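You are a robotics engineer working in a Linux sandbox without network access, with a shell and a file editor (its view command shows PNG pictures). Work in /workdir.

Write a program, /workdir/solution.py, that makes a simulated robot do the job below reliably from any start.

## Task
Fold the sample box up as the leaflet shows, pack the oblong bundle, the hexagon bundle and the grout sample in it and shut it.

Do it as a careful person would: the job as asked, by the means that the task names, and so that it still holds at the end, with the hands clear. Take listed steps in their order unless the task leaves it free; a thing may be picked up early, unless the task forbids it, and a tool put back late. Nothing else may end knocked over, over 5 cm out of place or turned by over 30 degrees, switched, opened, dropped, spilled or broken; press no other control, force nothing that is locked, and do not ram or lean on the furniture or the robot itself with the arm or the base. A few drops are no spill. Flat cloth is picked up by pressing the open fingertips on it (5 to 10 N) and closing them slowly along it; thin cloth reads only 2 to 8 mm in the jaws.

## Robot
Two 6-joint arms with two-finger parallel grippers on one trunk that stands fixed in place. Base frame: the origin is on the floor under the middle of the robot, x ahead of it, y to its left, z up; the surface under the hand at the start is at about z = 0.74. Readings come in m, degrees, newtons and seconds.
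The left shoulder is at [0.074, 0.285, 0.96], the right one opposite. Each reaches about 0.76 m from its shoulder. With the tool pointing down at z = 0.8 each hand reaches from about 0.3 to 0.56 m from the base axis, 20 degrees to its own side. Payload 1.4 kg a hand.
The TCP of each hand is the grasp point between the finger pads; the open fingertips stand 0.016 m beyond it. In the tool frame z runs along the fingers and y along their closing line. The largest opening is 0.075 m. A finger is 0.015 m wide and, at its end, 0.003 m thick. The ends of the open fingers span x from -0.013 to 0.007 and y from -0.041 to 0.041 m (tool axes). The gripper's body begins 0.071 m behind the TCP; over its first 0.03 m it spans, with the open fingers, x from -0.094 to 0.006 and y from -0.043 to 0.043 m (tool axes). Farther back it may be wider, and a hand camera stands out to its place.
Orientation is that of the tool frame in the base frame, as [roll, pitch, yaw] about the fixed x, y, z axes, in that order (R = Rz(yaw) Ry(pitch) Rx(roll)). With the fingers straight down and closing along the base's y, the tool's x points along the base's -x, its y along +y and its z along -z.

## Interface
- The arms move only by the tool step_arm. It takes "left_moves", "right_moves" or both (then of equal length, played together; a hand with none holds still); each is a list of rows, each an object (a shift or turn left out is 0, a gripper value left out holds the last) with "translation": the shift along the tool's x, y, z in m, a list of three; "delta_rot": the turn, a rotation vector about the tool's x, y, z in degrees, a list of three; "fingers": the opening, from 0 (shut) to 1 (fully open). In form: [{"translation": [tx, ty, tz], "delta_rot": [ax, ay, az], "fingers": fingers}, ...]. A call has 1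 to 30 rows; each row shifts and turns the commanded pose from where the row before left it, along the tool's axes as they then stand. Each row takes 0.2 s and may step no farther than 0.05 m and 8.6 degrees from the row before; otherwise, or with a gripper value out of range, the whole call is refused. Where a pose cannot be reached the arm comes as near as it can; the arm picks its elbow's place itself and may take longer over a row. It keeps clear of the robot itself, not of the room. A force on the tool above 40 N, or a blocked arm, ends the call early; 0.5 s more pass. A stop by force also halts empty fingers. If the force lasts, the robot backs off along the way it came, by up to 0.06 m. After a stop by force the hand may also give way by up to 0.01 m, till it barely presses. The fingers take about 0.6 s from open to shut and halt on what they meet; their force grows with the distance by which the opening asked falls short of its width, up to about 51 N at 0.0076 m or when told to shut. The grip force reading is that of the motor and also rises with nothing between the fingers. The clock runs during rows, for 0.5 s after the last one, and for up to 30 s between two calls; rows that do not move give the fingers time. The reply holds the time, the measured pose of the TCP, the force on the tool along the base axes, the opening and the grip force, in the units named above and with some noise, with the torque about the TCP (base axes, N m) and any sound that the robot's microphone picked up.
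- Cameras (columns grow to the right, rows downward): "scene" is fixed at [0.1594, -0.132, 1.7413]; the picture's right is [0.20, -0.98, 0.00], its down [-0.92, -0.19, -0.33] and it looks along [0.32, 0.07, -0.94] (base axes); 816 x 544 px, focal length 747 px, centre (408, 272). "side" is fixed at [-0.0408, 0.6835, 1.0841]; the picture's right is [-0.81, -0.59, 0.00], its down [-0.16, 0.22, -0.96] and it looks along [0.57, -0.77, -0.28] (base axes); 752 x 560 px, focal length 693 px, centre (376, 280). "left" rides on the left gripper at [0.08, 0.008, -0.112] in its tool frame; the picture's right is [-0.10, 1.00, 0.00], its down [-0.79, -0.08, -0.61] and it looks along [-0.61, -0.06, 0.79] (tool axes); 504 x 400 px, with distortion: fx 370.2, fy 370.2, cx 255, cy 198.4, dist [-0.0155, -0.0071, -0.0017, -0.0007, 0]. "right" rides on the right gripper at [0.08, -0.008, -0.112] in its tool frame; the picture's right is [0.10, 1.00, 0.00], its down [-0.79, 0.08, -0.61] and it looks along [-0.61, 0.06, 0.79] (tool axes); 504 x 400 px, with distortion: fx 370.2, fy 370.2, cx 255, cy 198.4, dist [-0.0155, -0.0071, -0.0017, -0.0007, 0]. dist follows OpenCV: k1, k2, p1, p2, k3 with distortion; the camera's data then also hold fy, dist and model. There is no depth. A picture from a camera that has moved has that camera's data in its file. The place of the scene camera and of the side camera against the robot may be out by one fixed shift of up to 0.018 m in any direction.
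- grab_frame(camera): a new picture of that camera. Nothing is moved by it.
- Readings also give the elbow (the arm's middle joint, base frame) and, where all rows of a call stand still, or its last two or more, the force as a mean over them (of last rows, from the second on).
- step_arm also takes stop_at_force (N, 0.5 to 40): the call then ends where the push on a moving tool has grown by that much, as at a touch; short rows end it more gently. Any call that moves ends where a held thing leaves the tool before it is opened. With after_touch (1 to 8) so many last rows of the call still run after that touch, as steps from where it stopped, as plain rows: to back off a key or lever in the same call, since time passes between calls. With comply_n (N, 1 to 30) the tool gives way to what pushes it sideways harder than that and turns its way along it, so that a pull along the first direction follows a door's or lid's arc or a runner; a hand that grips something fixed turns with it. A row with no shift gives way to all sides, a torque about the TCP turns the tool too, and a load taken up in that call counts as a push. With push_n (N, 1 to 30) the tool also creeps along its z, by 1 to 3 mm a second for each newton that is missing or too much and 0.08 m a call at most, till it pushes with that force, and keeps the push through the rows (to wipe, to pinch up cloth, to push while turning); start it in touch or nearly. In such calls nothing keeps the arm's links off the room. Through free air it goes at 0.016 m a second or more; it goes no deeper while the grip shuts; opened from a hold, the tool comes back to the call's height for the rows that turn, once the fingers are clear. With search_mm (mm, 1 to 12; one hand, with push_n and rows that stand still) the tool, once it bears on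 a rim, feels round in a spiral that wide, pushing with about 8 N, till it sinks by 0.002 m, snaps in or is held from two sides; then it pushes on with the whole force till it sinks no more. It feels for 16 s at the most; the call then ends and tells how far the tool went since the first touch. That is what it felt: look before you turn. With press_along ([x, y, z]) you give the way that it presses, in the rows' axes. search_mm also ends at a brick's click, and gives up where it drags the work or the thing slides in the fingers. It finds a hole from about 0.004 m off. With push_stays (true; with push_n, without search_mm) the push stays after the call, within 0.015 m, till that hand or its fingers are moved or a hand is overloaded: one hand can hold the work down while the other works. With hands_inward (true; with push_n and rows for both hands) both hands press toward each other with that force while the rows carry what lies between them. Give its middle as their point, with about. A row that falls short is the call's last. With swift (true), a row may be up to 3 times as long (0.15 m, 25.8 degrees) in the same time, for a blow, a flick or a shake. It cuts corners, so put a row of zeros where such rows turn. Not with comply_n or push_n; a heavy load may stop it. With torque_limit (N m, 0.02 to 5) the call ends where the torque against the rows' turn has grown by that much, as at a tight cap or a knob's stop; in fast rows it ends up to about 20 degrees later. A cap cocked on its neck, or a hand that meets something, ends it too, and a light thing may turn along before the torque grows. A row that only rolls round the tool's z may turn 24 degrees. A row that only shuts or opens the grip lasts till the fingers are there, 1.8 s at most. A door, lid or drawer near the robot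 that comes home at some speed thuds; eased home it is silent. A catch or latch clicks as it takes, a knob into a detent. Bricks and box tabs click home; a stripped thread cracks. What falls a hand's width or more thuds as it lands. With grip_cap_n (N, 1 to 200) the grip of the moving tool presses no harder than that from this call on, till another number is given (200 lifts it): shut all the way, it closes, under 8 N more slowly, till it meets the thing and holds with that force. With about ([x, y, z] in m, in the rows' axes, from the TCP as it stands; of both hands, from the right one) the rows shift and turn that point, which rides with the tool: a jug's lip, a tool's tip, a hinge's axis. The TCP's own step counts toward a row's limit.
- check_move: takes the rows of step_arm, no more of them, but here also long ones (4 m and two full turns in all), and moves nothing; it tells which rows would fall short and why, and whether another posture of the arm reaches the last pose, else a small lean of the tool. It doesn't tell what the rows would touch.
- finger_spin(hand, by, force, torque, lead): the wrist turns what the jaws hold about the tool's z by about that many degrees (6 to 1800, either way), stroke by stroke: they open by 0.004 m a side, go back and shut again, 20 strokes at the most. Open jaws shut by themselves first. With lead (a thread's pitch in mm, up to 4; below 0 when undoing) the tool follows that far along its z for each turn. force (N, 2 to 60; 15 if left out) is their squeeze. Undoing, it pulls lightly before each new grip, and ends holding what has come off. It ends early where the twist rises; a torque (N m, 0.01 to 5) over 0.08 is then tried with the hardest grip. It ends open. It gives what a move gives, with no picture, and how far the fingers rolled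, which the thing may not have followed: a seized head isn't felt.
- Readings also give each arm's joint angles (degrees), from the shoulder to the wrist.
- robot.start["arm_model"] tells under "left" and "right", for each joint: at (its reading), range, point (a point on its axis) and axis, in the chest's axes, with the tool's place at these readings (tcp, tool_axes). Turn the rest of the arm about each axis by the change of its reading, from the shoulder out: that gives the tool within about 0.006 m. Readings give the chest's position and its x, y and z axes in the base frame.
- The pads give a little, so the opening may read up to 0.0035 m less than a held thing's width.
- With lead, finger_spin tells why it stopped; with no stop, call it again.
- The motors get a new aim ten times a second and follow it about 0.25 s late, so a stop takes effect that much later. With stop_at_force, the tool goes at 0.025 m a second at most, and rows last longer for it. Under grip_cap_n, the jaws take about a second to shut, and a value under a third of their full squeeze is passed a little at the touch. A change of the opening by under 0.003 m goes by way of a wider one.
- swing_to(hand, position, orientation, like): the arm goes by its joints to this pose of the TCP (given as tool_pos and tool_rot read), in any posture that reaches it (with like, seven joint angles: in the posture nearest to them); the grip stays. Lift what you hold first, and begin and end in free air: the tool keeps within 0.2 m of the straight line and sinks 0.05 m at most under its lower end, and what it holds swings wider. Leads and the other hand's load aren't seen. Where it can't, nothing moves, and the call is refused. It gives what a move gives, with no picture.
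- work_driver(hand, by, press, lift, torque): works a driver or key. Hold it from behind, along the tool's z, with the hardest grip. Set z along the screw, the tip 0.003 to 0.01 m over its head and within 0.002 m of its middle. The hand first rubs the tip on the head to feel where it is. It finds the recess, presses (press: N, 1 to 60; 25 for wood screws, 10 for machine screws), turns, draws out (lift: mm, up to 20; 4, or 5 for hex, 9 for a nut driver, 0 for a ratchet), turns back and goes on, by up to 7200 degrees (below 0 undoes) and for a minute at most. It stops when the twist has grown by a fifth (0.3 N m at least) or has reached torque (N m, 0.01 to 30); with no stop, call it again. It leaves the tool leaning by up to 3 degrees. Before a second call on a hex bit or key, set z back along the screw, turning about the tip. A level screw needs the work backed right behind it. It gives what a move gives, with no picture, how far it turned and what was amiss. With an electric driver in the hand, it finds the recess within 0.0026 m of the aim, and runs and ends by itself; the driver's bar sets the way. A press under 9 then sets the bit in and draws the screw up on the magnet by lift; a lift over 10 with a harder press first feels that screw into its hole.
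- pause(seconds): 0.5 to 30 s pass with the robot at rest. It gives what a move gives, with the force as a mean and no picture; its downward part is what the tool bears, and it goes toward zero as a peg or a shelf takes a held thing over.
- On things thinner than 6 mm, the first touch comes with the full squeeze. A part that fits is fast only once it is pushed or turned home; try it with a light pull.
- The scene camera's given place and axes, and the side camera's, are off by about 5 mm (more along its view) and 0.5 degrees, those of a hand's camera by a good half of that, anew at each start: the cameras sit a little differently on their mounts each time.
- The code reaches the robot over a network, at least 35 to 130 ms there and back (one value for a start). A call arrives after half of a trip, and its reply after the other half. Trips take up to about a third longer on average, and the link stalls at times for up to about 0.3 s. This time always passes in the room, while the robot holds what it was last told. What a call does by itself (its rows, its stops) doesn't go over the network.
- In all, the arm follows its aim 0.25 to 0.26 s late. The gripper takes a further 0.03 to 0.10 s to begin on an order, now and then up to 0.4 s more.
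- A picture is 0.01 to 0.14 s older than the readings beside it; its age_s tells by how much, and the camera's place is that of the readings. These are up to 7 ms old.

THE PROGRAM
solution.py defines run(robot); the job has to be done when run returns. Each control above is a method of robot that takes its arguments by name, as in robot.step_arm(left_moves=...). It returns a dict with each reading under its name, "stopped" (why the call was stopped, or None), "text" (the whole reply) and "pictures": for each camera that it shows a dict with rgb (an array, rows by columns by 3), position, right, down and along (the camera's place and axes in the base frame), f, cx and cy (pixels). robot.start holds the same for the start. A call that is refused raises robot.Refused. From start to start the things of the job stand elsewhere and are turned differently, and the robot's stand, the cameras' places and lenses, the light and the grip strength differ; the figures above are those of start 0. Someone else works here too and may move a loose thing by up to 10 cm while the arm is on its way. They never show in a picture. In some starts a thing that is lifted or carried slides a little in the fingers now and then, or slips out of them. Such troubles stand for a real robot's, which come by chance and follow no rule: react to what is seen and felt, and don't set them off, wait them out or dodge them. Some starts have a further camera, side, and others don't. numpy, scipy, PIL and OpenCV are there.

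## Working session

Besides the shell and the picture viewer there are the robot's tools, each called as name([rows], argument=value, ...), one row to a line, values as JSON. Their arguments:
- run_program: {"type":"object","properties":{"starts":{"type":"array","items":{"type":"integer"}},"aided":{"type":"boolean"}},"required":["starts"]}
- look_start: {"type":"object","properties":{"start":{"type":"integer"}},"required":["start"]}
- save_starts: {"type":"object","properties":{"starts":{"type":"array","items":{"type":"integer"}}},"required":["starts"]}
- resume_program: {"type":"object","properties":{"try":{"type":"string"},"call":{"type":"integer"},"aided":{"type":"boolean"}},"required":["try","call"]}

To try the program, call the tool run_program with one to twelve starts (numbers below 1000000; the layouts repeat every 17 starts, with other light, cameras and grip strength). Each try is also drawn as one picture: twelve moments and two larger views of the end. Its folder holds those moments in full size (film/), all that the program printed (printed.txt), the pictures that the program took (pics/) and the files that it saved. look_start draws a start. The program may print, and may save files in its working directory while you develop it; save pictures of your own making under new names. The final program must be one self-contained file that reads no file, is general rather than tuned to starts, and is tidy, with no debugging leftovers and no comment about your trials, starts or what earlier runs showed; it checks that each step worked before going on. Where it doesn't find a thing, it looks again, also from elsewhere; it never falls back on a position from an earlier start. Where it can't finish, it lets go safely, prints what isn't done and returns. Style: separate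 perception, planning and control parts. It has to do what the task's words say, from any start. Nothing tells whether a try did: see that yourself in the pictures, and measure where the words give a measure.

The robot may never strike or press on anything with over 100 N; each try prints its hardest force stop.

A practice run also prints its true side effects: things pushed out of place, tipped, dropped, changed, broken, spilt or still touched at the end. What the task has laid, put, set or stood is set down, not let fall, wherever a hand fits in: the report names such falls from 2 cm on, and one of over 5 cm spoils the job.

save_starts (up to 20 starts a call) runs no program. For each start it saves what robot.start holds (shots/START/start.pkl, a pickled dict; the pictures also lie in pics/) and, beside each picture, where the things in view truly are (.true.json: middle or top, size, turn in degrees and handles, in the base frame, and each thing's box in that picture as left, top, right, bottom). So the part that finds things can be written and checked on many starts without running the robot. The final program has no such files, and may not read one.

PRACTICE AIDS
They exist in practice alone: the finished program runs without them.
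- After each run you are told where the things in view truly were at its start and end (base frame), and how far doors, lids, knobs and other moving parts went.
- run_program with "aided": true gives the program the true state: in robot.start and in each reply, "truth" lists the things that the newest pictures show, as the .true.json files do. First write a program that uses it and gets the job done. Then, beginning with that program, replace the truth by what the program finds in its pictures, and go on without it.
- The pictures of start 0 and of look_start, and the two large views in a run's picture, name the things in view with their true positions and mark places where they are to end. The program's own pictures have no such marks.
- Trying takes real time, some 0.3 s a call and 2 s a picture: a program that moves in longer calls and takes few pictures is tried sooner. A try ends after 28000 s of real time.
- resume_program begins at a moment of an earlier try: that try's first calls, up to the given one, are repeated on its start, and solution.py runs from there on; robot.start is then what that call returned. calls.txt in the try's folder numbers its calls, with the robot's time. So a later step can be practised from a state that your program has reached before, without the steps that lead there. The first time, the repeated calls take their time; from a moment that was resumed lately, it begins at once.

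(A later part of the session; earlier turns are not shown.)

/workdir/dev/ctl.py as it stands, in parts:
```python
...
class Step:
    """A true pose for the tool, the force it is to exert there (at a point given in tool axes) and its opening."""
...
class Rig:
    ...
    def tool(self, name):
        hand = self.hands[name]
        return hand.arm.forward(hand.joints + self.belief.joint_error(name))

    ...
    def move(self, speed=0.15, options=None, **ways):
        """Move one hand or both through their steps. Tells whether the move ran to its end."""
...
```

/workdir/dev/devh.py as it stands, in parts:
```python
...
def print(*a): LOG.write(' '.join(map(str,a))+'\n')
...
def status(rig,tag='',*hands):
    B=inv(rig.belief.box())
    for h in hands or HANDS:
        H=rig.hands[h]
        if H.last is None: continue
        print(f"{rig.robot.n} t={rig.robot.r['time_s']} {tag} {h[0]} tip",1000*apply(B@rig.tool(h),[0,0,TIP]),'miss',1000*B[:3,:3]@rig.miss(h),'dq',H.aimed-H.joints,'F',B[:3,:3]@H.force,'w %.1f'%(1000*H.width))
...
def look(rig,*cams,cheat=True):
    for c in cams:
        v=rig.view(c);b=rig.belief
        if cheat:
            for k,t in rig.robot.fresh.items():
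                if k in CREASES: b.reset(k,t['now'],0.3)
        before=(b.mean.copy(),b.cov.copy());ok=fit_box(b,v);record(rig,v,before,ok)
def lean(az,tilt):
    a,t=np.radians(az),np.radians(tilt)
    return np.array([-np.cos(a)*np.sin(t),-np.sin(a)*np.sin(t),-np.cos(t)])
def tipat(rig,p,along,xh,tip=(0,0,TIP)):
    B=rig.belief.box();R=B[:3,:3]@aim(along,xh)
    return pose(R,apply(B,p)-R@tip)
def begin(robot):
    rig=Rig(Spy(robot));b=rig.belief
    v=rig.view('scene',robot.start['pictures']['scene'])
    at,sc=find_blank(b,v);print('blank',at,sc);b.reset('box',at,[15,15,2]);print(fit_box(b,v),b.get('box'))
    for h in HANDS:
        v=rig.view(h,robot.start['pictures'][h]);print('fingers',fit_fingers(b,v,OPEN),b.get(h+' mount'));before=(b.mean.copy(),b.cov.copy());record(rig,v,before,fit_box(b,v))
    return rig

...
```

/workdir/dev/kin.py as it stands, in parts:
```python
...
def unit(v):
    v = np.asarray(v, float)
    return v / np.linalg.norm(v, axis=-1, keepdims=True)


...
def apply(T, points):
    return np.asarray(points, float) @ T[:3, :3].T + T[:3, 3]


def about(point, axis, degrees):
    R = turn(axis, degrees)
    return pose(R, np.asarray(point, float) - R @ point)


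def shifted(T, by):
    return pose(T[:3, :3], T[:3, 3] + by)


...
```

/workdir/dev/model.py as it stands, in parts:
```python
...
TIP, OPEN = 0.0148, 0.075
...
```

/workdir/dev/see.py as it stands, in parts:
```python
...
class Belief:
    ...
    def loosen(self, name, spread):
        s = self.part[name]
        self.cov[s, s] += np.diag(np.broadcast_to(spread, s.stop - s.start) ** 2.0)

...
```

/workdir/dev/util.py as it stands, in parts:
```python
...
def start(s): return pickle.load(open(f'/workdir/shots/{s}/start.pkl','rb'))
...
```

```bash
cd /workdir; cat dev/see.py; cat dev/off.py dev/util.py dev/mont.py dev/mk.sh
```

```text
# ----------------------------------------------------------------------------- perception

TABLE = 0.74


class View:
    """One picture with its camera's data. 'tint' is log(red/blue): high on card, low on the table."""

    def __init__(self, name, picture, joints=None):
        self.name, self.joints, self.rgb = name, joints, picture["rgb"]
        axes = np.array([picture[k] for k in ("right", "down", "along")], float).T
        self.given = pose(Rot.from_matrix(axes).as_matrix(), picture["position"])
        self.f, self.centre = picture["f"], np.array([picture["cx"], picture["cy"]]) - 0.5
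        self.focal = np.array([self.f, picture.get("fy", self.f)])
        self.dist = np.array(picture.get("dist", np.zeros(5)), float)
        self.size = np.array(self.rgb.shape[1::-1])
        smooth = cv2.GaussianBlur(self.rgb.astype(np.float32), (0, 0), 0.7)
        self.warmth = smooth[..., 0] - smooth[..., 2]
        self.tint = np.log(smooth[..., 0] + 12) - np.log(smooth[..., 2] + 12)
        self.light = np.log(smooth.mean(2) + 12)

    def project(self, camera, points):
        local = (np.asarray(points, float) - camera[:3, 3]) @ camera[:3, :3]
        xy = np.clip(local[..., :2] / np.maximum(local[..., 2:], 1e-3), -1.5, 1.5)
        x, y = xy[..., 0], xy[..., 1]
        k1, k2, p1, p2, k3 = self.dist
        r = x * x + y * y
        gain = 1 + r * (k1 + r * (k2 + r * k3))
        bent = np.stack([x * gain + 2 * p1 * x * y + p2 * (r + 2 * x * x),
                         y * gain + p1 * (r + 2 * y * y) + 2 * p2 * x * y], -1)
        return bent * self.focal + self.centre, local[..., 2]

    def rays(self, camera, pixels):
        K = np.array([[self.focal[0], 0, self.centre[0]], [0, self.focal[1], self.centre[1]], [0, 0, 1]])
        xy = cv2.undistortPoints(np.asarray(pixels, float).reshape(-1, 1, 2), K, self.dist).reshape(-1, 2)
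        return np.column_stack([xy, np.ones(len(xy))]) @ camera[:3, :3].T

    def holds(self, pixels, border=3):
        return ((pixels > border) & (pixels < self.size - 1 - border)).all(-1)

    @staticmethod
    def sample(image, pixels, outside=np.nan):
        pixels = np.asarray(pixels, np.float32)
        return cv2.remap(image, pixels[..., 0], pixels[..., 1], cv2.INTER_LINEAR,
                         borderMode=cv2.BORDER_CONSTANT, borderValue=outside)


class Edges:
    """Points along all the edges of the blank's panels."""

    def __init__(self, spacing=0.004):
        self.names = list(PANELS)
        rings = [(i, PANELS[n][3]) for i, n in enumerate(self.names)] + [(0, s[::-1]) for s in SLOTS]
        rows = []
        for panel, ring in rings:
            for a, b in zip(ring, np.roll(ring, -1, 0)):
                count = int(np.linalg.norm(b - a) / spacing)
                t = unit(b - a + 1e-12)
                rows += [(panel, *(a + (b - a) * (i + 0.5) / count), t[1], -t[0]) for i in range(count)]
        rows = np.array(rows)
        self.panel, self.point, self.out = rows[:, 0].astype(int), rows[:, 1:3], rows[:, 3:5]
        self.hulls = []
        for name in self.names:
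            hull = cv2.convexHull(np.float32(PANELS[name][3]))[:, 0].astype(float)
            normal = unit(np.roll(hull, -1, 0) - hull)[:, ::-1] * [1, -1]
            self.hulls.append((normal, (normal * hull).sum(1)))
        beyond = self.point + 0.0007 * self.out
        self.neighbour = np.full(len(rows), -1)
        for i in range(len(self.names)):
            self.neighbour[self.inside(i, beyond) & (self.panel != i)] = i
        self.carried_by = {}
        for crease in CREASES:
            family = {crease}
            for name, (parent, *_) in PANELS.items():
                if parent in family:
                    family.add(name)
            self.carried_by[crease] = np.array([n in family for n in self.names])

    def inside(self, panel, points, margin=0.0):
        normal, offset = self.hulls[panel]
        return (points @ normal.T - offset < margin).all(-1)

    def first_hits(self, frames, eye, targets, skip=None):
        """For rays from the eye through the targets: the first panel met (or -1) and at what share of the way."""
        share, which = np.full(len(targets), np.inf), np.full(len(targets), -1)
        for i, frame in enumerate(frames):
            back = inv(frame)
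            e, d = apply(back, eye), (targets - eye) @ back[:3, :3].T
            for z in (0.0, CARD):
                s = (z - e[2]) / np.where(np.abs(d[:, 2]) < 1e-9, 1e-9, d[:, 2])
                at = e[:2] + s[:, None] * d[:, :2]
                hit = (s > 0) & (s < share) & self.inside(i, at)
                if skip is not None:
                    hit &= skip != i
                share[hit], which[hit] = s[hit], i
        return which, share


EDGES = Edges()


class Belief:
    """Gaussian estimate (mm, degrees) of the box's place, its creases and the errors of arms and cameras."""

    PLAY = np.array([0.4, 0.3, 0.5, 0.7, 0.9, 0.7])

    def __init__(self, arms, mounts):
        self.arms, self.mounts = arms, mounts
        spreads = {"box": [300, 300, 90]}
        spreads.update({crease: [0.2] for crease in CREASES})
        spreads.update({camera: [12, 12, 12, 0.6, 0.6, 0.6] for camera in ("scene", "side")})
        for hand in HANDS:
            spreads.update({hand + " offset": [1.5, 2, 2, 3.5, 3.5, 4], hand + " play": self.PLAY,
                            hand + " mount": [1.7, 1.7, 1.7, 0.3, 0.3, 0.3]})
        self.part, count = {}, 0
        for name, spread in spreads.items():
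            self.part[name] = slice(count, count + len(spread))
            count += len(spread)
        self.mean = np.zeros(count)
        self.cov = np.diag(np.concatenate(list(spreads.values())) ** 2.0)
        for hand in HANDS:
            along = np.r_[3.6 * mounts[hand][:3, 2], 0, 0, 0]
            self.cov[self.part[hand + " mount"], self.part[hand + " mount"]] += np.outer(along, along)

    def get(self, name, x=None):
        return (self.mean if x is None else x)[self.part[name]]

    def spread(self, name):
        return np.sqrt(np.diag(self.cov)[self.part[name]])

    def reset(self, name, value, spread):
        s = self.part[name]
        self.mean[s], self.cov[s, :], self.cov[:, s] = value, 0, 0
        self.cov[s, s] = np.diag(np.broadcast_to(spread, s.stop - s.start) ** 2.0)

    def loosen(self, name, spread):
        s = self.part[name]
        self.cov[s, s] += np.diag(np.broadcast_to(spread, s.stop - s.start) ** 2.0)

    def arm_moved(self, hand, kept):
        s = self.part[hand + " play"]
        self.mean[s] *= kept
        self.cov[s, :] *= kept
        self.cov[:, s] *= kept
        self.loosen(hand + " play", self.PLAY * np.sqrt(1 - kept ** 2))

    def box(self, x=None):
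        px, py, yaw = self.get("box", x)
        return pose(turn(Z, yaw), [px / 1000, py / 1000, TABLE])

    def angle(self, crease):
        return float(self.get(crease)[0])

    def angles(self, x=None):
        return {crease: float(self.get(crease, x)[0]) for crease in CREASES}

    def frames(self, x=None):
        box = self.box(x)
        return [box @ frame for frame in panel_frames(self.angles(x)).values()]

    def joint_error(self, hand, x=None):
        return self.get(hand + " offset", x) + self.get(hand + " play", x)

    def camera(self, view, x=None):
        if view.name not in HANDS:
            fix = self.get(view.name, x)
            return pose(cv2.Rodrigues(np.radians(fix[3:]))[0] @ view.given[:3, :3], view.given[:3, 3] + fix[:3] / 1000)
        return self.arms[view.name].forward(view.joints + self.joint_error(view.name, x)) @ self.mount(view.name, x)

    def mount(self, hand, x=None):
        fix, given = self.get(hand + " mount", x), self.mounts[hand]
        return pose(cv2.Rodrigues(np.radians(fix[3:]))[0] @ given[:3, :3], given[:3, 3] + fix[:3] / 1000)

    def slopes(self, view, x, points, pulls, panels):
        """How each residual changes with the estimate, given how it changes ('pulls') as its point moves."""
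        J = np.zeros((len(points), len(x)))
        moment = np.cross(points, pulls)

        def spin(origin, axes):
            return np.radians(moment @ axes.T + pulls @ np.cross(origin, axes).T)

        if panels is not None:
            J[:, self.part["box"]] = np.column_stack([pulls[:, :2] / 1000, spin(self.box(x)[:3, 3], Z[None])])
            frames = dict(zip(PANELS, self.frames(x)))
            for crease in CREASES:
                _, point, axis, _ = PANELS[crease]
                turning = spin(apply(frames[crease], [*point, CARD / 2]), (frames[crease][:3, :3] @ axis)[None])
                J[:, self.part[crease]] = turning * EDGES.carried_by[crease][panels, None]
        eye = self.camera(view, x)[:3, 3]
        if view.name in HANDS:
            arm, joints = self.arms[view.name], view.joints + self.joint_error(view.name, x)
            J[:, self.part[view.name + " offset"]] = J[:, self.part[view.name + " play"]] = -spin(*arm.axes(joints))
            axes = arm.forward(joints)[:3, :3].T
            J[:, self.part[view.name + " mount"]] = -np.column_stack([pulls @ axes.T / 1000, spin(eye, axes)])
        else:
            J[:, self.part[view.name]] = -np.column_stack([pulls / 1000, spin(eye, np.eye(3))])
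        return J

    def solve(self, x, J, residual, weight):
        """One Gauss-Newton step from x against the prior; gives the new estimate and its covariance."""
        prior = np.linalg.inv(self.cov)
        cov = np.linalg.inv(prior + (J.T * weight) @ J)
        return x - cov @ (prior @ (x - self.mean) + J.T @ (weight * residual)), (cov + cov.T) / 2

    def surprise(self, x):
        return float((x - self.mean) @ np.linalg.solve(self.cov, x - self.mean))


class Outline:
    """The edges of the box that a view should show, for one estimate."""

    def __init__(self, belief, view, x, hidden=None):
        camera, frames = belief.camera(view, x), np.array(belief.frames(x))
        eye, F = camera[:3, 3], frames[EDGES.panel]
        local = np.einsum("nji,nj->ni", F[:, :3, :3], eye - F[:, :3, 3])
        cut_seen = ((local[:, :2] - EDGES.point) * EDGES.out).sum(1) > 0
        height = np.where(cut_seen == (local[:, 2] > CARD / 2), 0.0, CARD)
        carry = lambda v: np.einsum("nij,nj->ni", F[:, :3, :3], v)
        points = carry(at_height(EDGES.point, height)) + F[:, :3, 3]
        along = carry(at_height(EDGES.out[:, ::-1] * [-1, 1], 0))
        across = unit(np.cross(along, points - eye))
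        middle = carry(at_height(EDGES.point - 0.002 * EDGES.out, CARD / 2)) + F[:, :3, 3]
        across *= np.sign(((points - middle) * across).sum(1))[:, None]
        pixels, depth = view.project(camera, points)
        step = view.project(camera, points + 0.001 * along)[0] - pixels
        keep = view.holds(pixels, -30) & (depth > 0.03) & (np.linalg.norm(step, axis=1) > 0.3 * view.f * 0.001 / depth)
        if hidden is not None:
            keep[keep] &= ~hidden(eye, points[keep])
        index = np.flatnonzero(keep)
        share = EDGES.first_hits(frames, eye, points[index] + 0.0003 * across[index], EDGES.panel[index])[1]
        index = index[share > 1 - 0.002 / depth[index]]
        self.index, self.points, self.pixels, self.panel = index, points[index], pixels[index], EDGES.panel[index]
        self.scale = view.f * 0.001 / depth[index]
        normal = unit(step[index][:, ::-1] * [1, -1])
        moved = view.project(camera, self.points + 0.001 * across[index])[0] - self.pixels
        self.normal = normal * np.sign((moved * normal).sum(1))[:, None]
        self.pulls = across[index] * np.abs((moved * normal).sum(1))[:, None] * 1000
        reach = np.maximum(0.0025, 0.003 / self.scale)[:, None]
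        self.behind, share = EDGES.first_hits(frames, eye, self.points + reach * across[index], self.panel)
        self.gap = (share - 1) * depth[index]
        self.rim = self.behind < 0
        self.density = np.linalg.norm(step[index], axis=1) * 4


def find_rims(view, outline, reach):
    """Along each edge point's normal, the offset (px) to the nearest step from card to table."""
    span = int(np.ceil(reach.max())) + 3
    s = np.arange(-span, span + 0.01, 0.5)
    line = outline.pixels[:, None] + outline.normal[:, None] * s[None, :, None]
    warmth, tint = view.sample(view.warmth, line), view.sample(view.tint, line)
    drop = np.where((tint[:, :-12] > 0.15) & (tint[:, 12:] < -0.12), warmth[:, 5:-7] - warmth[:, 7:-5], 0)
    return best_peaks(np.nan_to_num(drop), s[6:-6], reach, 4)


def best_peaks(strength, s, reach, least):
    peak = np.zeros(strength.shape, bool)
    peak[:, 1:-1] = (strength[:, 1:-1] >= strength[:, :-2]) & (strength[:, 1:-1] > strength[:, 2:])
    score = strength * (peak & (strength > least) & (np.abs(s) <= reach[:, None])) * np.exp(-(s / reach[:, None]) ** 2)
    i, k = np.arange(len(score)), np.clip(score.argmax(1), 1, len(s) - 2)
    a, b, c = strength[i, k - 1], strength[i, k], strength[i, k + 1]
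    offset = s[k] + np.clip((a - c) / np.minimum(a - 2 * b + c, -1e-6), -1, 1) * (s[1] - s[0]) / 2
    return offset, score[i, k] > 0


def refine(belief, view, x, reaches, hidden):
    """Pull the box's edges onto the picture's, searching ever nearer; gives estimate, covariance and support."""
    cov, support = belief.cov, 0.0
    for reach in reaches:
        outline = Outline(belief, view, x, hidden)
        if len(outline.index) < 5:
            break
        J = belief.slopes(view, x, outline.points, outline.pulls, outline.panel)
        offset, found = find_rims(view, outline, np.full(len(J), float(reach)))
        found &= outline.rim
        noise = 1.2 + 0.5 * outline.scale + 0.25 * reach
        base = found * np.minimum(1, outline.density / 5) / noise ** 2
        left = offset
        for width in (0.6 * reach, 0.3 * reach, 0.2 * reach):
            new, cov = belief.solve(x, J, -offset, base / (1 + (left / max(width, 0.7)) ** 2))
            left = offset - J @ (new - x)
        x, support = new, float((found * np.minimum(1, outline.density / 5) * (np.abs(left) < 1.0)).sum())
    return x, cov, support


def rough_guesses(belief, view, hidden, count=3, trials=1500):
    """Estimates drawn from the belief under which the box's outline best parts card from table."""
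    outline = Outline(belief, view, belief.mean, hidden)
    rim = np.flatnonzero(outline.rim)
    if len(rim) < 10:
        return []
    rim = rim[::max(1, len(rim) // 150)]
    points, camera = outline.points[rim], belief.camera(view)
    depth = (points - camera[:3, 3]) @ camera[:3, 2]
    flow = []
    for k in (0, 1):
        slope = (outline.pixels[rim, k] - view.centre[k]) / view.f
        pulls = view.f * (camera[:3, k] - slope[:, None] * camera[:3, 2]) / depth[:, None]
        flow.append(belief.slopes(view, belief.mean, points, pulls, outline.panel[rim]))
    flow = np.stack(flow, -1)
    root = np.linalg.cholesky(belief.cov)
    doubt = np.sqrt((np.einsum("nxk,xy->nyk", flow, root) ** 2).sum((1, 2))).mean()
    if doubt < 3:
        return []
    kind = (view.tint > 0.2).astype(np.float32) - (view.tint < -0.15)
    random, guesses = np.random.default_rng(0), np.zeros((1, len(root)))
    for shrink in (1.0, 0.4, 0.15):
        gap = max(2.0, 0.3 * doubt * shrink)
        blurred = cv2.GaussianBlur(kind, (0, 0), gap / 2)
        draws = guesses[random.integers(len(guesses), size=trials)] + shrink * random.normal(size=(trials, len(root)))
        pixels = outline.pixels[rim] + np.einsum("nxk,tx->tnk", flow, draws @ root.T)
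        inner, outer = (view.sample(blurred, pixels + s * gap * outline.normal[rim], 0) for s in (-1, 1))
        guesses = draws[np.argsort(-np.minimum(inner, -outer).clip(0).sum(1))[:12]]
    return list(belief.mean + guesses[:count] @ root.T)


def fit_box(belief, view, hidden=None, least=25):
    """Update the belief from one view. Tells whether enough of the box's edges were matched."""
    starts = [belief.mean] + rough_guesses(belief, view, hidden)
    fits = [refine(belief, view, x, (14, 9, 6, 4, 3), hidden) for x in starts]
    x, cov, support = max(fits, key=lambda fit: fit[2] - 0.5 * belief.surprise(fit[0]))
    if support - 0.5 * belief.surprise(x) < least:
        return False
    belief.mean, belief.cov = x, cov
    return True


def fit_fingers(belief, view, width):
    """Find where a hand's camera truly sits from the outline of its open fingers."""
    hand, part = view.name, belief.part[view.name + " mount"]
    share = (np.arange(24)[:, None, None] + 0.5) / 24
    points = (FINGER[:-1] + share * np.diff(FINGER, axis=0))[:, [0, 1, 3, 4]].reshape(-1, 3) + [0, width / 2, 0]
    along = np.tile(unit(np.diff(FINGER, axis=0))[[0, 1, 3, 4]], (24, 1))
    points, along = (np.vstack([v, v * [1, -1, 1]]) for v in (points, along))
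    mirror = np.repeat([-1, 1], len(points) // 2)[:, None]
    brightness = np.exp(1.5 * view.light)

    def match(x):
        for reach in (10, 5, 2.5, 2.5):
            mount = belief.mount(hand, x)
            pixels = view.project(mount, points)[0]
            normal = mirror * unit(view.project(mount, points + 0.001 * along)[0] - pixels)[:, ::-1] * [1, -1]
            s = np.arange(-reach - 2, reach + 2.01, 0.5)
            line = view.sample(brightness, pixels[:, None] + normal[:, None] * s[:, None], 0)
            rise = (line[:, 2:] - line[:, :-2]) / (line.max(1, keepdims=True) + 200)
            offset, found = best_peaks(rise, s[1:-1], np.full(len(line), reach), 0.08)
            J = np.zeros((len(points), len(x)))
            for k in range(part.start, part.stop):
                nudged = belief.mount(hand, x + 0.01 * (np.arange(len(x)) == k))
                J[:, k] = ((view.project(nudged, points)[0] - pixels) * normal).sum(1) / 0.01
            left = offset
            for _ in range(3):
                new, cov = belief.solve(x, J, -offset, found / (1 + (3 * left / reach) ** 2))
                left = offset - J @ (new - x)
            x = new
        return np.mean(found & (np.abs(left) < 0.7)), x, cov

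    starts = np.tile(belief.mean, (9, 1))
    starts[:, part.start:part.start + 2] += [(a, b) for a in (0, -4, 4) for b in (0, -4, 4)]
    support, x, cov = max(map(match, starts), key=lambda fit: fit[0])
    if support > 0.6:
        belief.mean, belief.cov = x, cov
    return support


def top_view(view, camera, image, height, step, outside=0):
    """The image laid onto a level plane in front of the robot; rows follow y, columns x."""
    xs, ys = np.arange(0.0, 0.95, step), np.arange(-0.65, 0.75, step)
    grid = np.stack([*np.meshgrid(xs, ys), np.full((len(ys), len(xs)), height)], -1)
    return view.sample(image, view.project(camera, grid)[0], outside), grid


def find_blank(belief, view):
    """Search the whole table for the flat blank; gives (x mm, y mm, yaw) and the share of it that was seen."""
    step, half = 0.005, 76
    tint, grid = top_view(view, belief.camera(view), view.tint, TABLE, step)
    kind = np.pad((tint > 0.25).astype(np.float32) - (tint < -0.15), half)
    best = (-np.inf, None)
    for yaw in range(-180, 180, 3):
        shape = np.zeros((2 * half + 1,) * 2, np.uint8)
        for *_, ring in PANELS.values():
            cv2.fillPoly(shape, [np.int32(16 * (ring @ turn(Z, yaw)[:2, :2].T / step + half))], 1, shift=4)
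        pattern = 2.0 * shape - cv2.dilate(shape, np.ones((9, 9)))
        score = cv2.matchTemplate(kind, np.float32(pattern), cv2.TM_CCORR) / np.abs(pattern).sum()
        at = np.unravel_index(score.argmax(), score.shape)
        best = max(best, (score[at], (*(1000 * grid[at][:2]), yaw)), key=lambda b: b[0])
    return best[1], best[0]
import sys,glob,pickle;sys.path.insert(0,'/workdir/dev')
from util import *
for f in('kin','model','see','ctl'): exec(open(f'/workdir/dev/{f}.py').read())
np.set_printoptions(precision=1,suppress=True,linewidth=200)
class R_:pass
def rig0(s):
    r=R_();r.start=start(s%17);return Rig(r)
def load(run,n,cam='*'):
    f=glob.glob(f'/workdir/runs/{run:03d}_*/v{n:03d}_{cam}.pkl')[0];d=pickle.load(open(f,'rb'));v=d['view']
    G=v['given'];view=View(v['name'],dict(rgb=v['rgb'],right=G[:3,0],down=G[:3,1],along=G[:3,2],position=G[:3,3],f=v['f'],fy=v['focal'][1],cx=v['centre'][0]+.5,cy=v['centre'][1]+.5,dist=v['dist']),v['joints'])
    return view,d
import json,pickle,numpy as np,cv2
from PIL import Image
def start(s): return pickle.load(open(f'/workdir/shots/{s}/start.pkl','rb'))
def truth(s):
    T={}
    for c in ['scene','left','right','side']:
        try:
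            for t in json.load(open(f'/workdir/shots/{s}/pics/000_{c}.true.json'))['things']: T[t['name']]=t
        except Exception as e: pass
    return T
def proj(p,P):
    P=np.asarray(P,float)-np.array(p['position'])
    x=P@np.array(p['right']);y=P@np.array(p['down']);z=P@np.array(p['along'])
    x=x/z;y=y/z
    if 'dist' in p:
        k1,k2,p1,p2,k3=p['dist'];r=x*x+y*y;g=1+k1*r+k2*r*r+k3*r**3
        x,y=x*g+2*p1*x*y+p2*(r+2*x*x),y*g+p1*(r+2*y*y)+2*p2*x*y
    return np.stack([p['f']*x+p['cx'],p.get('fy',p['f'])*y+p['cy']],-1)
def ortho(p,c,yaw,ext,res=0.0005,z=0.743):
    u=np.arange(ext[0],ext[1],res);v=np.arange(ext[3],ext[2],-res)
    U,V=np.meshgrid(u,v);a=np.radians(yaw)
    P=np.stack([c[0]+U*np.cos(a)-V*np.sin(a),c[1]+U*np.sin(a)+V*np.cos(a),np.full(U.shape,z)],-1)
    q=proj(p,P).astype(np.float32)
    return cv2.remap(p['rgb'],q[...,0],q[...,1],cv2.INTER_CUBIC)
import sys,glob
from PIL import Image,ImageDraw
# mont.py run cols width name...
run=glob.glob(f'/workdir/runs/{int(sys.argv[1]):03d}_*')[0];cols=int(sys.argv[2]);w=int(sys.argv[3])
fs=[]
for n in sys.argv[4:]: fs+=sorted(glob.glob(f'{run}/pics/{n}*.png')+glob.glob(f'{run}/{n}*.png')+glob.glob(f'{run}/{n}*.jpg'))
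h=int(w*.78);M=Image.new('RGB',(cols*w,-(-len(fs)//cols)*h))
for i,f in enumerate(fs):
    im=Image.open(f).convert('RGB');k=min(w/im.width,h/im.height);im=im.resize((int(im.width*k),int(im.height*k)),Image.LANCZOS);ImageDraw.Draw(im).text((3,3),f.split('/')[-1],fill=(255,255,0));M.paste(im,(i%cols*w,i//cols*h))
M.save('/tmp/m.png')
#!/bin/bash
cd /workdir/dev; cat "$@" > ../solution.py; python3 -m py_compile ../solution.py
```

View /workdir/start0/pics/000_scene.png

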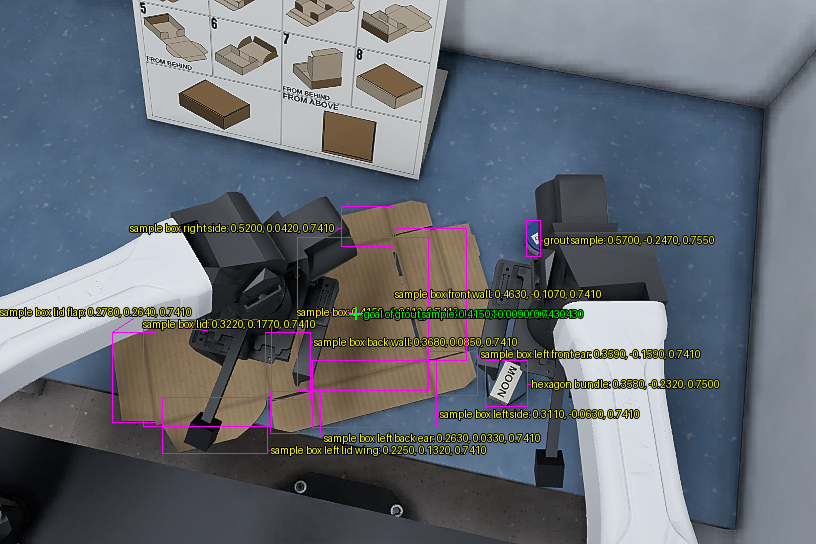

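View /workdir/start0/pics/000_side.png

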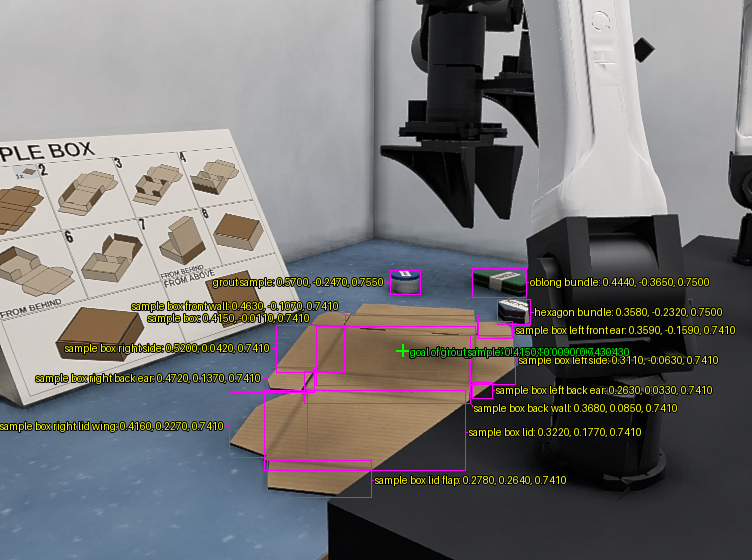

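```bash
cd /workdir; ls runs/015_start9 | head -50; ls runs/015_start9/film; ls pics | head; cat shots/0/pics/000_scene.true.json | python3 -m json.tool | tr -d ' \n' | head -c 6000
```

```text
calls.pkl
calls.txt
film
film.png
log.txt
o000_left.jpg
o000_right.jpg
o002_left.jpg
o003_right.jpg
o005_left.jpg
o006_right.jpg
o008_right.jpg
o010_right.jpg
o015_right.jpg
o017_right.jpg
o022_right.jpg
o024_left.jpg
o025_right.jpg
o028_right.jpg
o030_right.jpg
pics
printed.txt
solution.py
v000_left.pkl
v000_right.pkl
v002_left.pkl
v003_right.pkl
v005_left.pkl
v006_right.pkl
v008_right.pkl
v010_right.pkl
v015_right.pkl
v017_right.pkl
v022_right.pkl
v024_left.pkl
v025_right.pkl
v028_right.pkl
v030_right.pkl
00_0s.png
01_15s.png
02_27s.png
03_40s.png
04_51s.png
05_62s.png
06_94s.png
07_163s.png
08_229s.png
09_290s.png
10_344s.png
11_381s.png
{"time_s":0.0,"things":[{"name":"samplebox","centre":[0.415,-0.011,0.741],"size":[0.183,0.163,0.003],"yaw":27.0,"tilt":0,"foot_top_z":[0.74,0.743],"box":[297,237,428,390]},{"name":"oblongbundle","centre":[0.444,-0.365,0.75],"size":[0.102,0.051,0.021],"yaw":-12.0,"tilt":0,"foot_top_z":[0.74,0.761]},{"name":"sampleboxinside","top":[0.415,-0.009,0.743],"size":[0.156,0.126],"yaw":27.0},{"name":"hexagonbundle","centre":[0.358,-0.232,0.75],"size":[0.059,0.051,0.021],"yaw":76.0,"tilt":0,"foot_top_z":[0.74,0.761],"box":[485,360,527,406]},{"name":"groutsample","centre":[0.57,-0.247,0.755],"size":[0.049,0.049,0.03],"yaw":-47.0,"tilt":0,"foot_top_z":[0.74,0.77],"box":[526,220,540,256]},{"name":"sampleboxleftbackear","centre":[0.263,0.033,0.741],"handles":[[0.262,0.057,0.741]],"moves":"turns","axis":[0.89,0.45,0.0],"pivot":[0.275,0.007,0.741],"now":0.0,"shut_open":[90.0,0.0],"box":[270,391,320,433]},{"name":"sampleboxbackwall","centre":[0.368,0.085,0.741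],"moves":"turns","axis":[0.89,0.45,0.0],"pivot":[0.379,0.062,0.741],"now":-0.0,"shut_open":[90.0,0.0],"box":[265,332,310,399]},{"name":"sampleboxleftlidwing","centre":[0.225,0.132,0.741],"handles":[[0.206,0.136,0.741]],"moves":"turns","axis":[-0.45,0.89,0.0],"pivot":[0.244,0.138,0.741],"now":0.0,"shut_open":[90.0,0.0],"box":[162,397,267,453]},{"name":"sampleboxleftside","centre":[0.311,-0.063,0.741],"moves":"turns","axis":[-0.45,0.89,0.0],"pivot":[0.334,-0.052,0.741],"now":0.0,"shut_open":[90.0,0.0],"box":[312,360,436,427]},{"name":"sampleboxlid","centre":[0.322,0.177,0.741],"moves":"turns","axis":[0.89,0.45,0.0],"pivot":[0.356,0.108,0.741],"now":-0.0,"shut_open":[90.0,0.0],"box":[143,319,271,426]},{"name":"sampleboxleftfrontear","centre":[0.359,-0.159,0.741],"handles":[[0.378,-0.175,0.741]],"moves":"turns","axis":[-0.89,-0.45,0.0],"pivot":[0.345,-0.133,0.741],"now":-0.0,"shut_open":[90.0,0.0],"box":[427,351,477,395]},{"name":"sampleboxrightbackear","centre":[0.472,0.137,0.741],"handles":[[0.459,0.155,0.741]],"moves":"turns","axis":[0.89,0.45,0.0],"pivot":[0.486,0.112,0.741],"now":0.0,"shut_open":[90.0,0.0]},{"name":"sampleboxlidflap","centre":[0.278,0.264,0.741],"handles":[[0.272,0.276,0.741]],"moves":"turns","axis":[0.89,0.45,0.0],"pivot":[0.288,0.245,0.741],"now":0.0,"shut_open":[90.0,0.0],"box":[112,332,155,422]},{"name":"sampleboxrightlidwing","centre":[0.416,0.227,0.741],"handles":[[0.424,0.245,0.741]],"moves":"turns","axis":[0.45,-0.89,0.0],"pivot":[0.4,0.216,0.741],"now":0.0,"shut_open":[90.0,0.0]},{"name":"sampleboxfrontwall","centre":[0.463,-0.107,0.741],"moves":"turns","axis":[-0.89,-0.45,0.0],"pivot":[0.452,-0.084,0.741],"now":-0.0,"shut_open":[90.0,0.0],"box":[395,228,466,360]},{"name":"sampleboxrightside","centre":[0.52,0.042,0.741],"moves":"turns","axis":[0.45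,-0.89,0.0],"pivot":[0.497,0.03,0.741],"now":0.0,"shut_open":[90.0,0.0],"box":[341,206,393,246]}]}
```

```bash
cd /workdir; ls runs/002_start0 runs/002_start0/pics runs/003_start14/pics runs/004_start14/pics | head -100; cat runs/002_start0/solution.py | tail -30
```

```text
runs/002_start0:
calls.txt
film
film.png
pics
printed.txt
solution.py

runs/002_start0/pics:
000_left.json
000_left.png
000_right.json
000_right.png
000_scene.json
000_scene.png
000_side.json
000_side.png
033_scene.json
033_scene.png

runs/003_start14/pics:
000_left.json
000_left.png
000_right.json
000_right.png
000_scene.json
000_scene.png
000_side.json
000_side.png
002_scene.json
002_scene.png
003_left.json
003_left.png
004_right.json
004_right.png
013_left.json
013_left.png
014_right.json
014_right.png
021_scene.json
021_scene.png
022_right.json
022_right.png
024_scene.json
024_scene.png
025_right.json
025_right.png
027_scene.json
027_scene.png
028_right.json
028_right.png
030_scene.json
030_scene.png
032_scene.json
032_scene.png
033_side.json
033_side.png
035_scene.json
035_scene.png
037_scene.json
037_scene.png
038_side.json
038_side.png
040_scene.json
040_scene.png
042_scene.json
042_scene.png
043_side.json
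043_side.png
045_scene.json
045_scene.png
047_scene.json
047_scene.png
048_side.json
048_side.png
050_scene.json
050_scene.png
052_scene.json
052_scene.png
053_side.json
053_side.png
055_scene.json
055_scene.png
056_right.json
056_right.png
059_scene.json
059_scene.png

runs/004_start14/pics:
000_left.json
000_left.png
000_right.json
000_right.png
000_scene.json
000_scene.png
000_side.json
000_side.png
005_left.json
005_left.png
006_right.json
import numpy as np, time, os
from scipy.spatial.transform import Rotation as Rot
def run(robot):
    print(os.getcwd(), os.listdir('.'), [m for m in dir(robot) if not m.startswith('_')])
    def show(r,t=''):
        print(t,{k:v for k,v in r.items() if k in('time_s','stopped','right_tool_pos','right_tool_rot','right_force','right_width')},list(r.get('pictures',{})))
    show(robot.start)
    t=time.time()
    r=robot.step_arm(right_moves=[{'translation':[0,0,0]}]*2); show(r,'still'); print(r['text'],time.time()-t)
    for i in range(3):
        r=robot.step_arm(right_moves=[{'translation':[0,0,0]}]*2); show(r,'still')
    for i in range(6):
        r=robot.step_arm(right_moves=[{'translation':[-0.002,0,0]}]); show(r,'x2mm')
    for i in range(6):
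        r=robot.step_arm(right_moves=[{'translation':[0,0,-0.002]}]); show(r,'z2mm')
    for i in range(6):
        r=robot.step_arm(right_moves=[{'translation':[0,0.002,0]}]); show(r,'y2mm')
    r=robot.step_arm(right_moves=[{'translation':[-0.01,0,0]}]*10); show(r,'x100')
    r=robot.step_arm(right_moves=[{'translation':[0,0,0.01]}]*10); show(r,'z100')
    r=robot.step_arm(right_moves=[{'translation':[0,0,-0.01]}]*10); show(r,'z-100')
    r=robot.step_arm(right_moves=[{'translation':[0.01,0,0]}]*10); show(r,'x-100')
    print(robot.check_move(right_moves=[{'translation':[-0.5,0,0]}]))
    t=time.time()
    r=robot.grab_frame(camera='scene'); print(r.keys(),r['text'],time.time()-t); print(r.get('truth'))
    r=robot.pause(seconds=1); print(r['text'])
```

```bash
cd /workdir; python3 - <<'E'
from PIL import Image
import glob
fs=sorted(glob.glob('shots/*/pics/000_scene.png'),key=lambda f:int(f.split('/')[1]))
M=Image.new('RGB',(4*408,5*272))
for i,f in enumerate(fs):
    M.paste(Image.open(f).convert('RGB').resize((408,272)),(i%4*408,i//4*272))
M.save('/tmp/m.png')
E
ls /tmp/*.png
```

```text
/tmp/leaf.png
/tmp/m.png
/tmp/m0.png
/tmp/m1.png
/tmp/m2.png
/tmp/o.png
```

View /tmp/m.png

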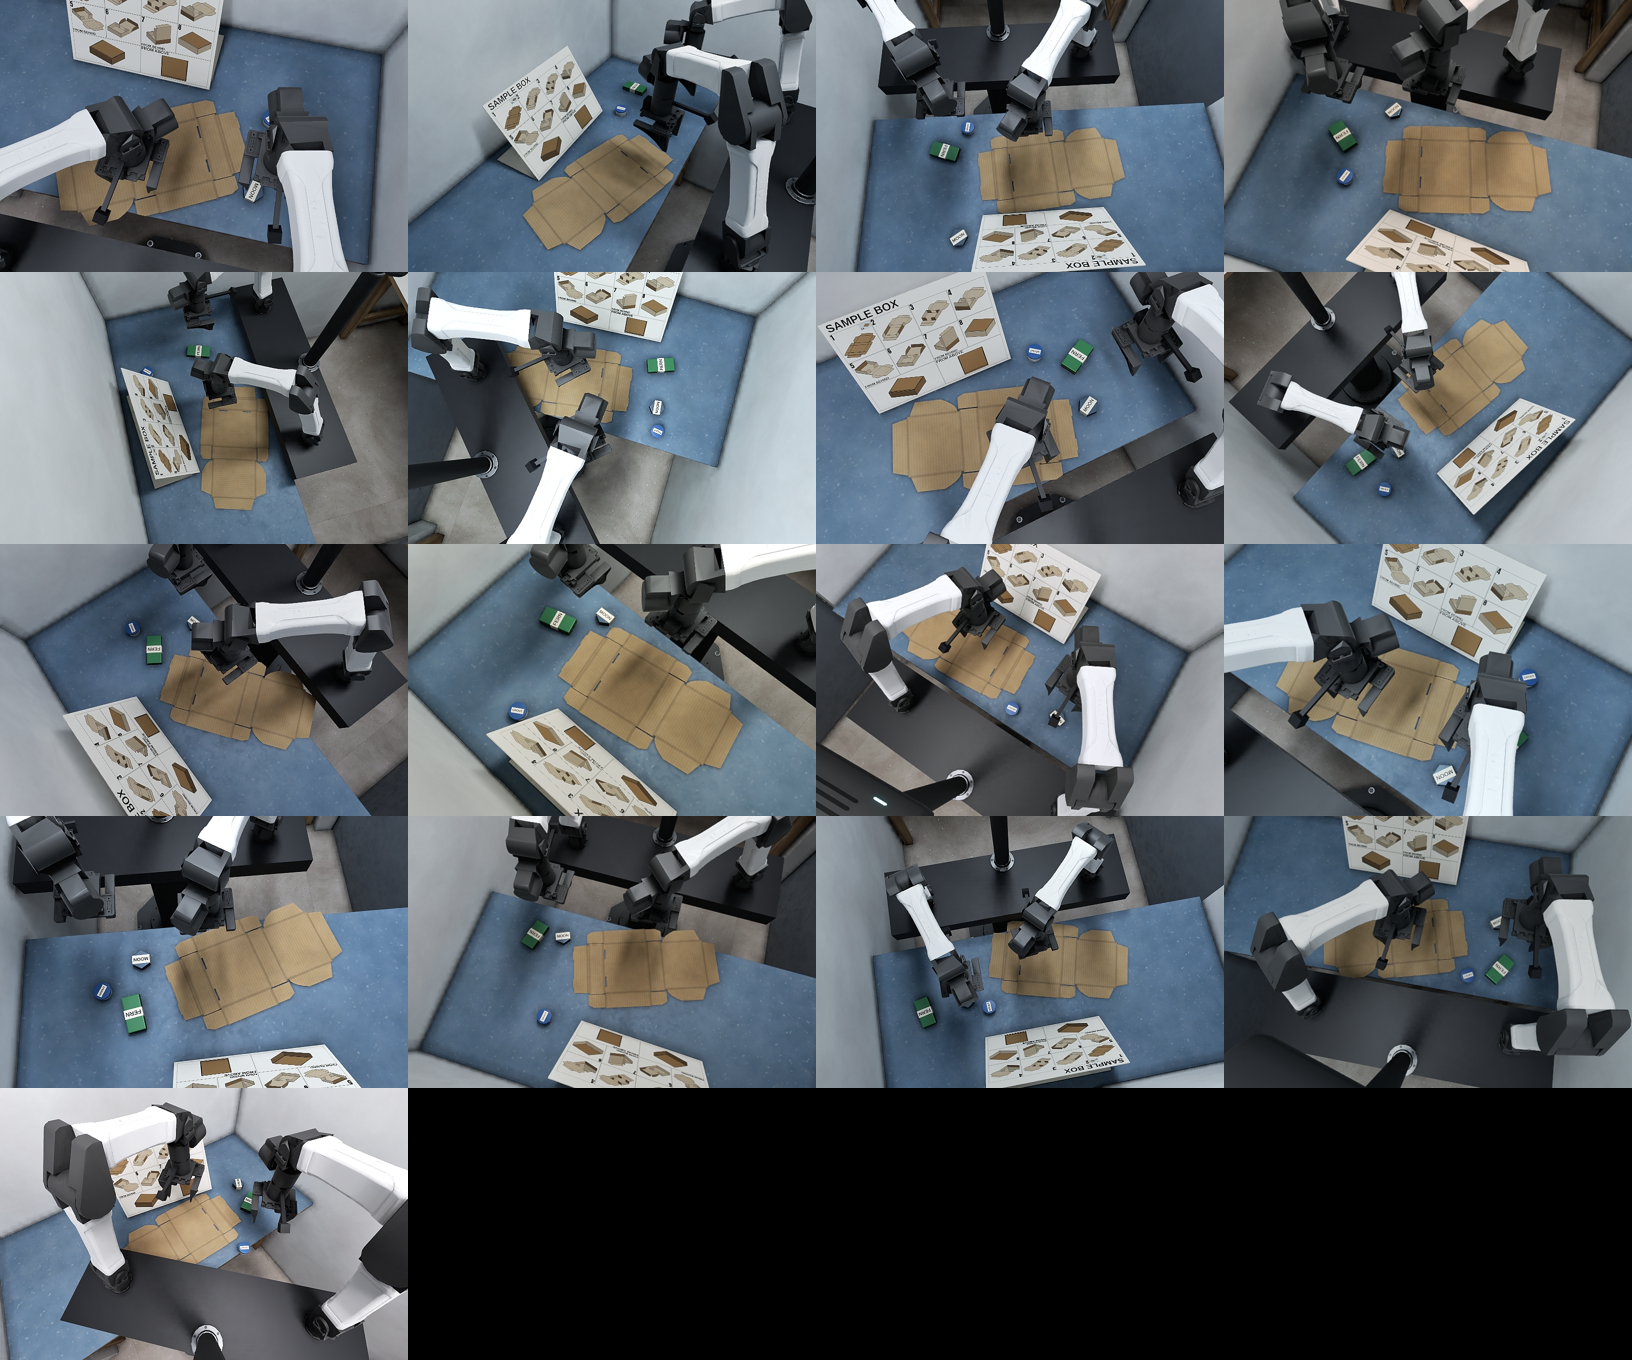

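View /tmp/leaf.png

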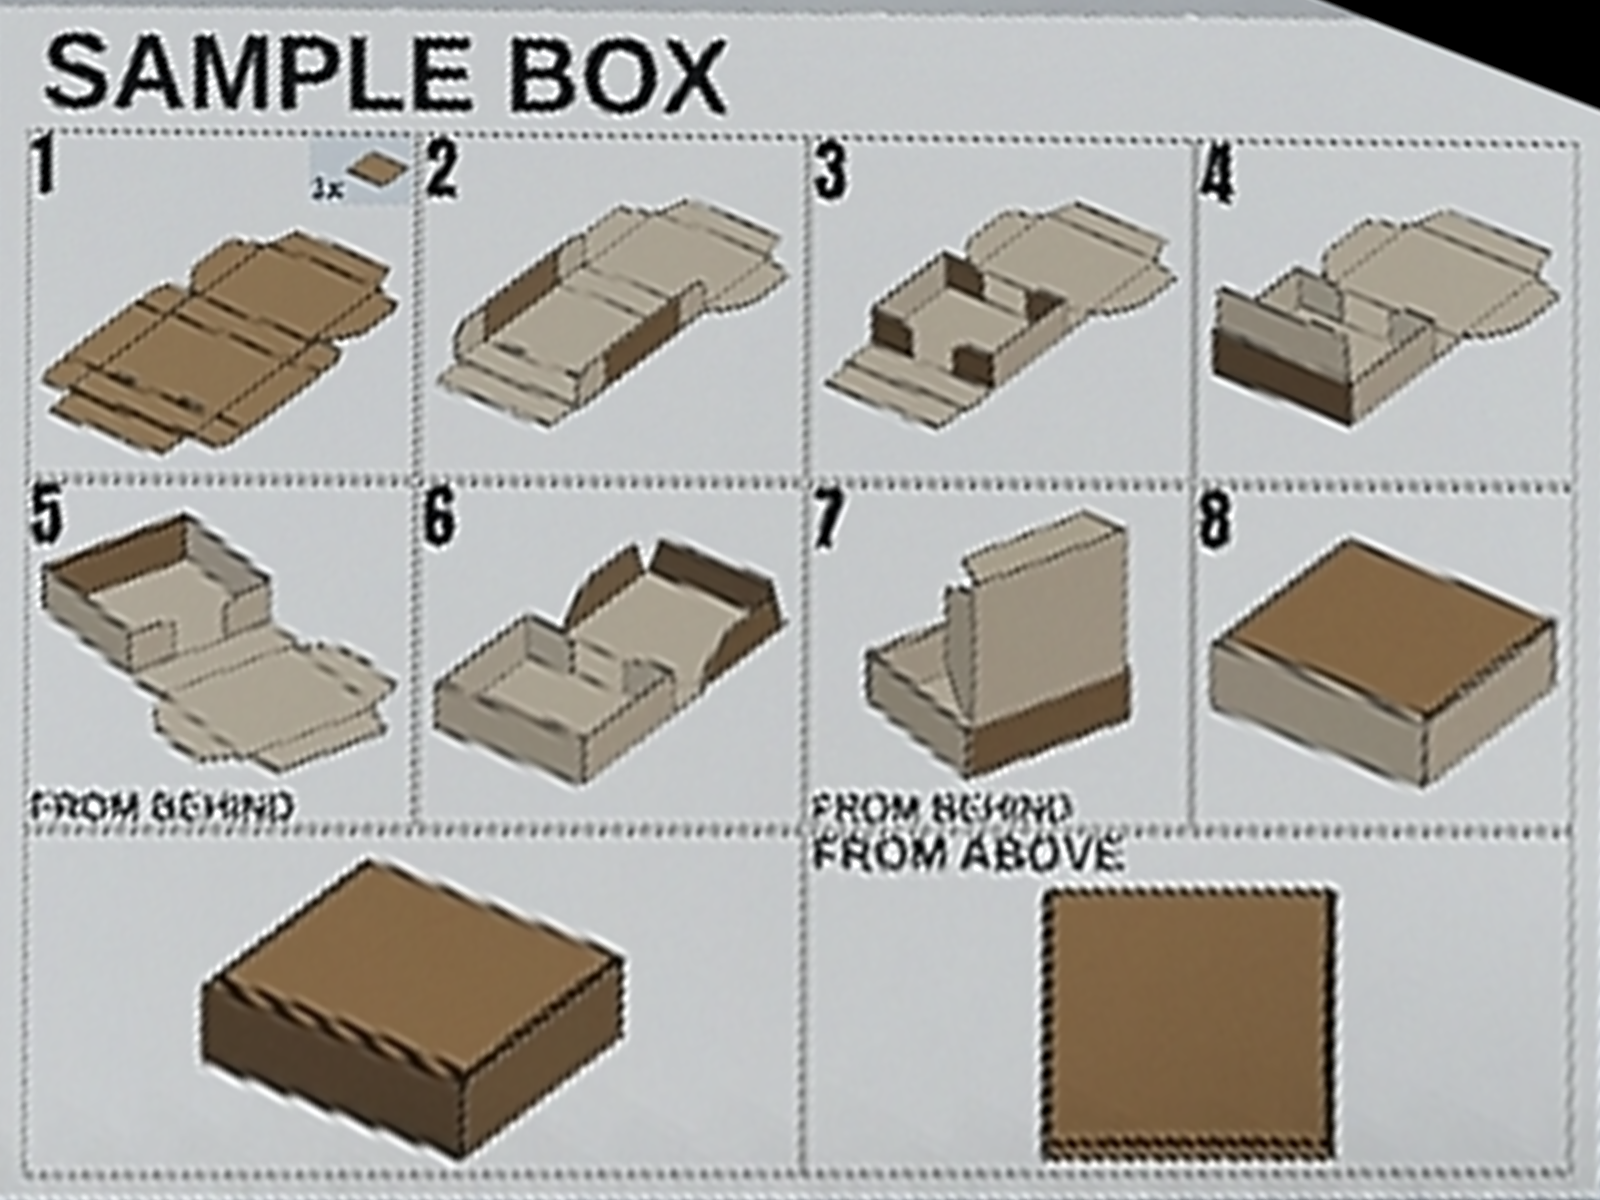

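```bash
cd /workdir; cat > dev/e10.py <<'E'
def run(robot):
    t0=time.time();print('start wall',t0)
    rig=begin(robot);b=rig.belief
    rig.move(right=shifted(rig.tool('right'),[-0.03,-0.08,0.0]))
    def L(z,f=0): return Step(tipat(rig,[-0.03,0.04,z],lean(130,15),-X),[0,0,-f],fingers=1)
    rig.move(left=tipat(rig,[-0.03,0.04,0.12],lean(130,15),-X));look(rig,'left')
    for press,d,a in ((8,[-0.02,0.04,0],12),(15,[0,0.04,0],22)):
        rig.move(left=L(0.015));rig.move(0.03,left=[L(0),L(0.003,press)]);status(rig,'down','left');look(rig,'left')
        s=L(0.003,press);c=apply(s.tool,[0,0,TIP])
        way=[Step(shifted(about(c,Z,a*k)@s.tool,np.array(d)*k),np.r_[unit(d)[:2]*press*.4,-press]) for k in np.linspace(0.1,1,10)]
        rig.move(0.05,left=way);status(rig,'dragged','left')
        rig.move(left=shifted(way[-1].tool,[0,0,0.1]));b.loosen('box',[30,30,12]);look(rig,'left','scene')
    print('end wall',time.time(),robot.start['time_s'],rig.robot.r['time_s'])
E
dev/mk.sh kin.py model.py see.py ctl.py devh.py e10.py; python3 - <<'E'
import os
for gl in('osmesa','egl'):
    print(gl,os.system(f"MUJOCO_GL={gl} python3 -c \"import mujoco;m=mujoco.MjModel.from_xml_string('<mujoco/>');r=mujoco.Renderer(m);print('ok')\" 2>&1 | tail -1"))
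E
which gcc cc clang g++ tcc; python3 -c "import numba" ; pip list 2>/dev/null | head -50
```

```text
AttributeError: 'NoneType' object has no attribute 'glGetError'
AttributeError: 'NoneType' object has no attribute 'eglQueryString'
osmesa 0
egl 0which: no gcc in (/usr/local/sbin:/usr/local/bin:/usr/sbin:/usr/bin:/sbin:/bin)
which: no cc in (/usr/local/sbin:/usr/local/bin:/usr/sbin:/usr/bin:/sbin:/bin)
which: no clang in (/usr/local/sbin:/usr/local/bin:/usr/sbin:/usr/bin:/sbin:/bin)
which: no g++ in (/usr/local/sbin:/usr/local/bin:/usr/sbin:/usr/bin:/sbin:/bin)
which: no tcc in (/usr/local/sbin:/usr/local/bin:/usr/sbin:/usr/bin:/sbin:/bin)
Traceback (most recent call last):
  File "<string>", line 1, in <module>
    import numba
ModuleNotFoundError: No module named 'numba'
```

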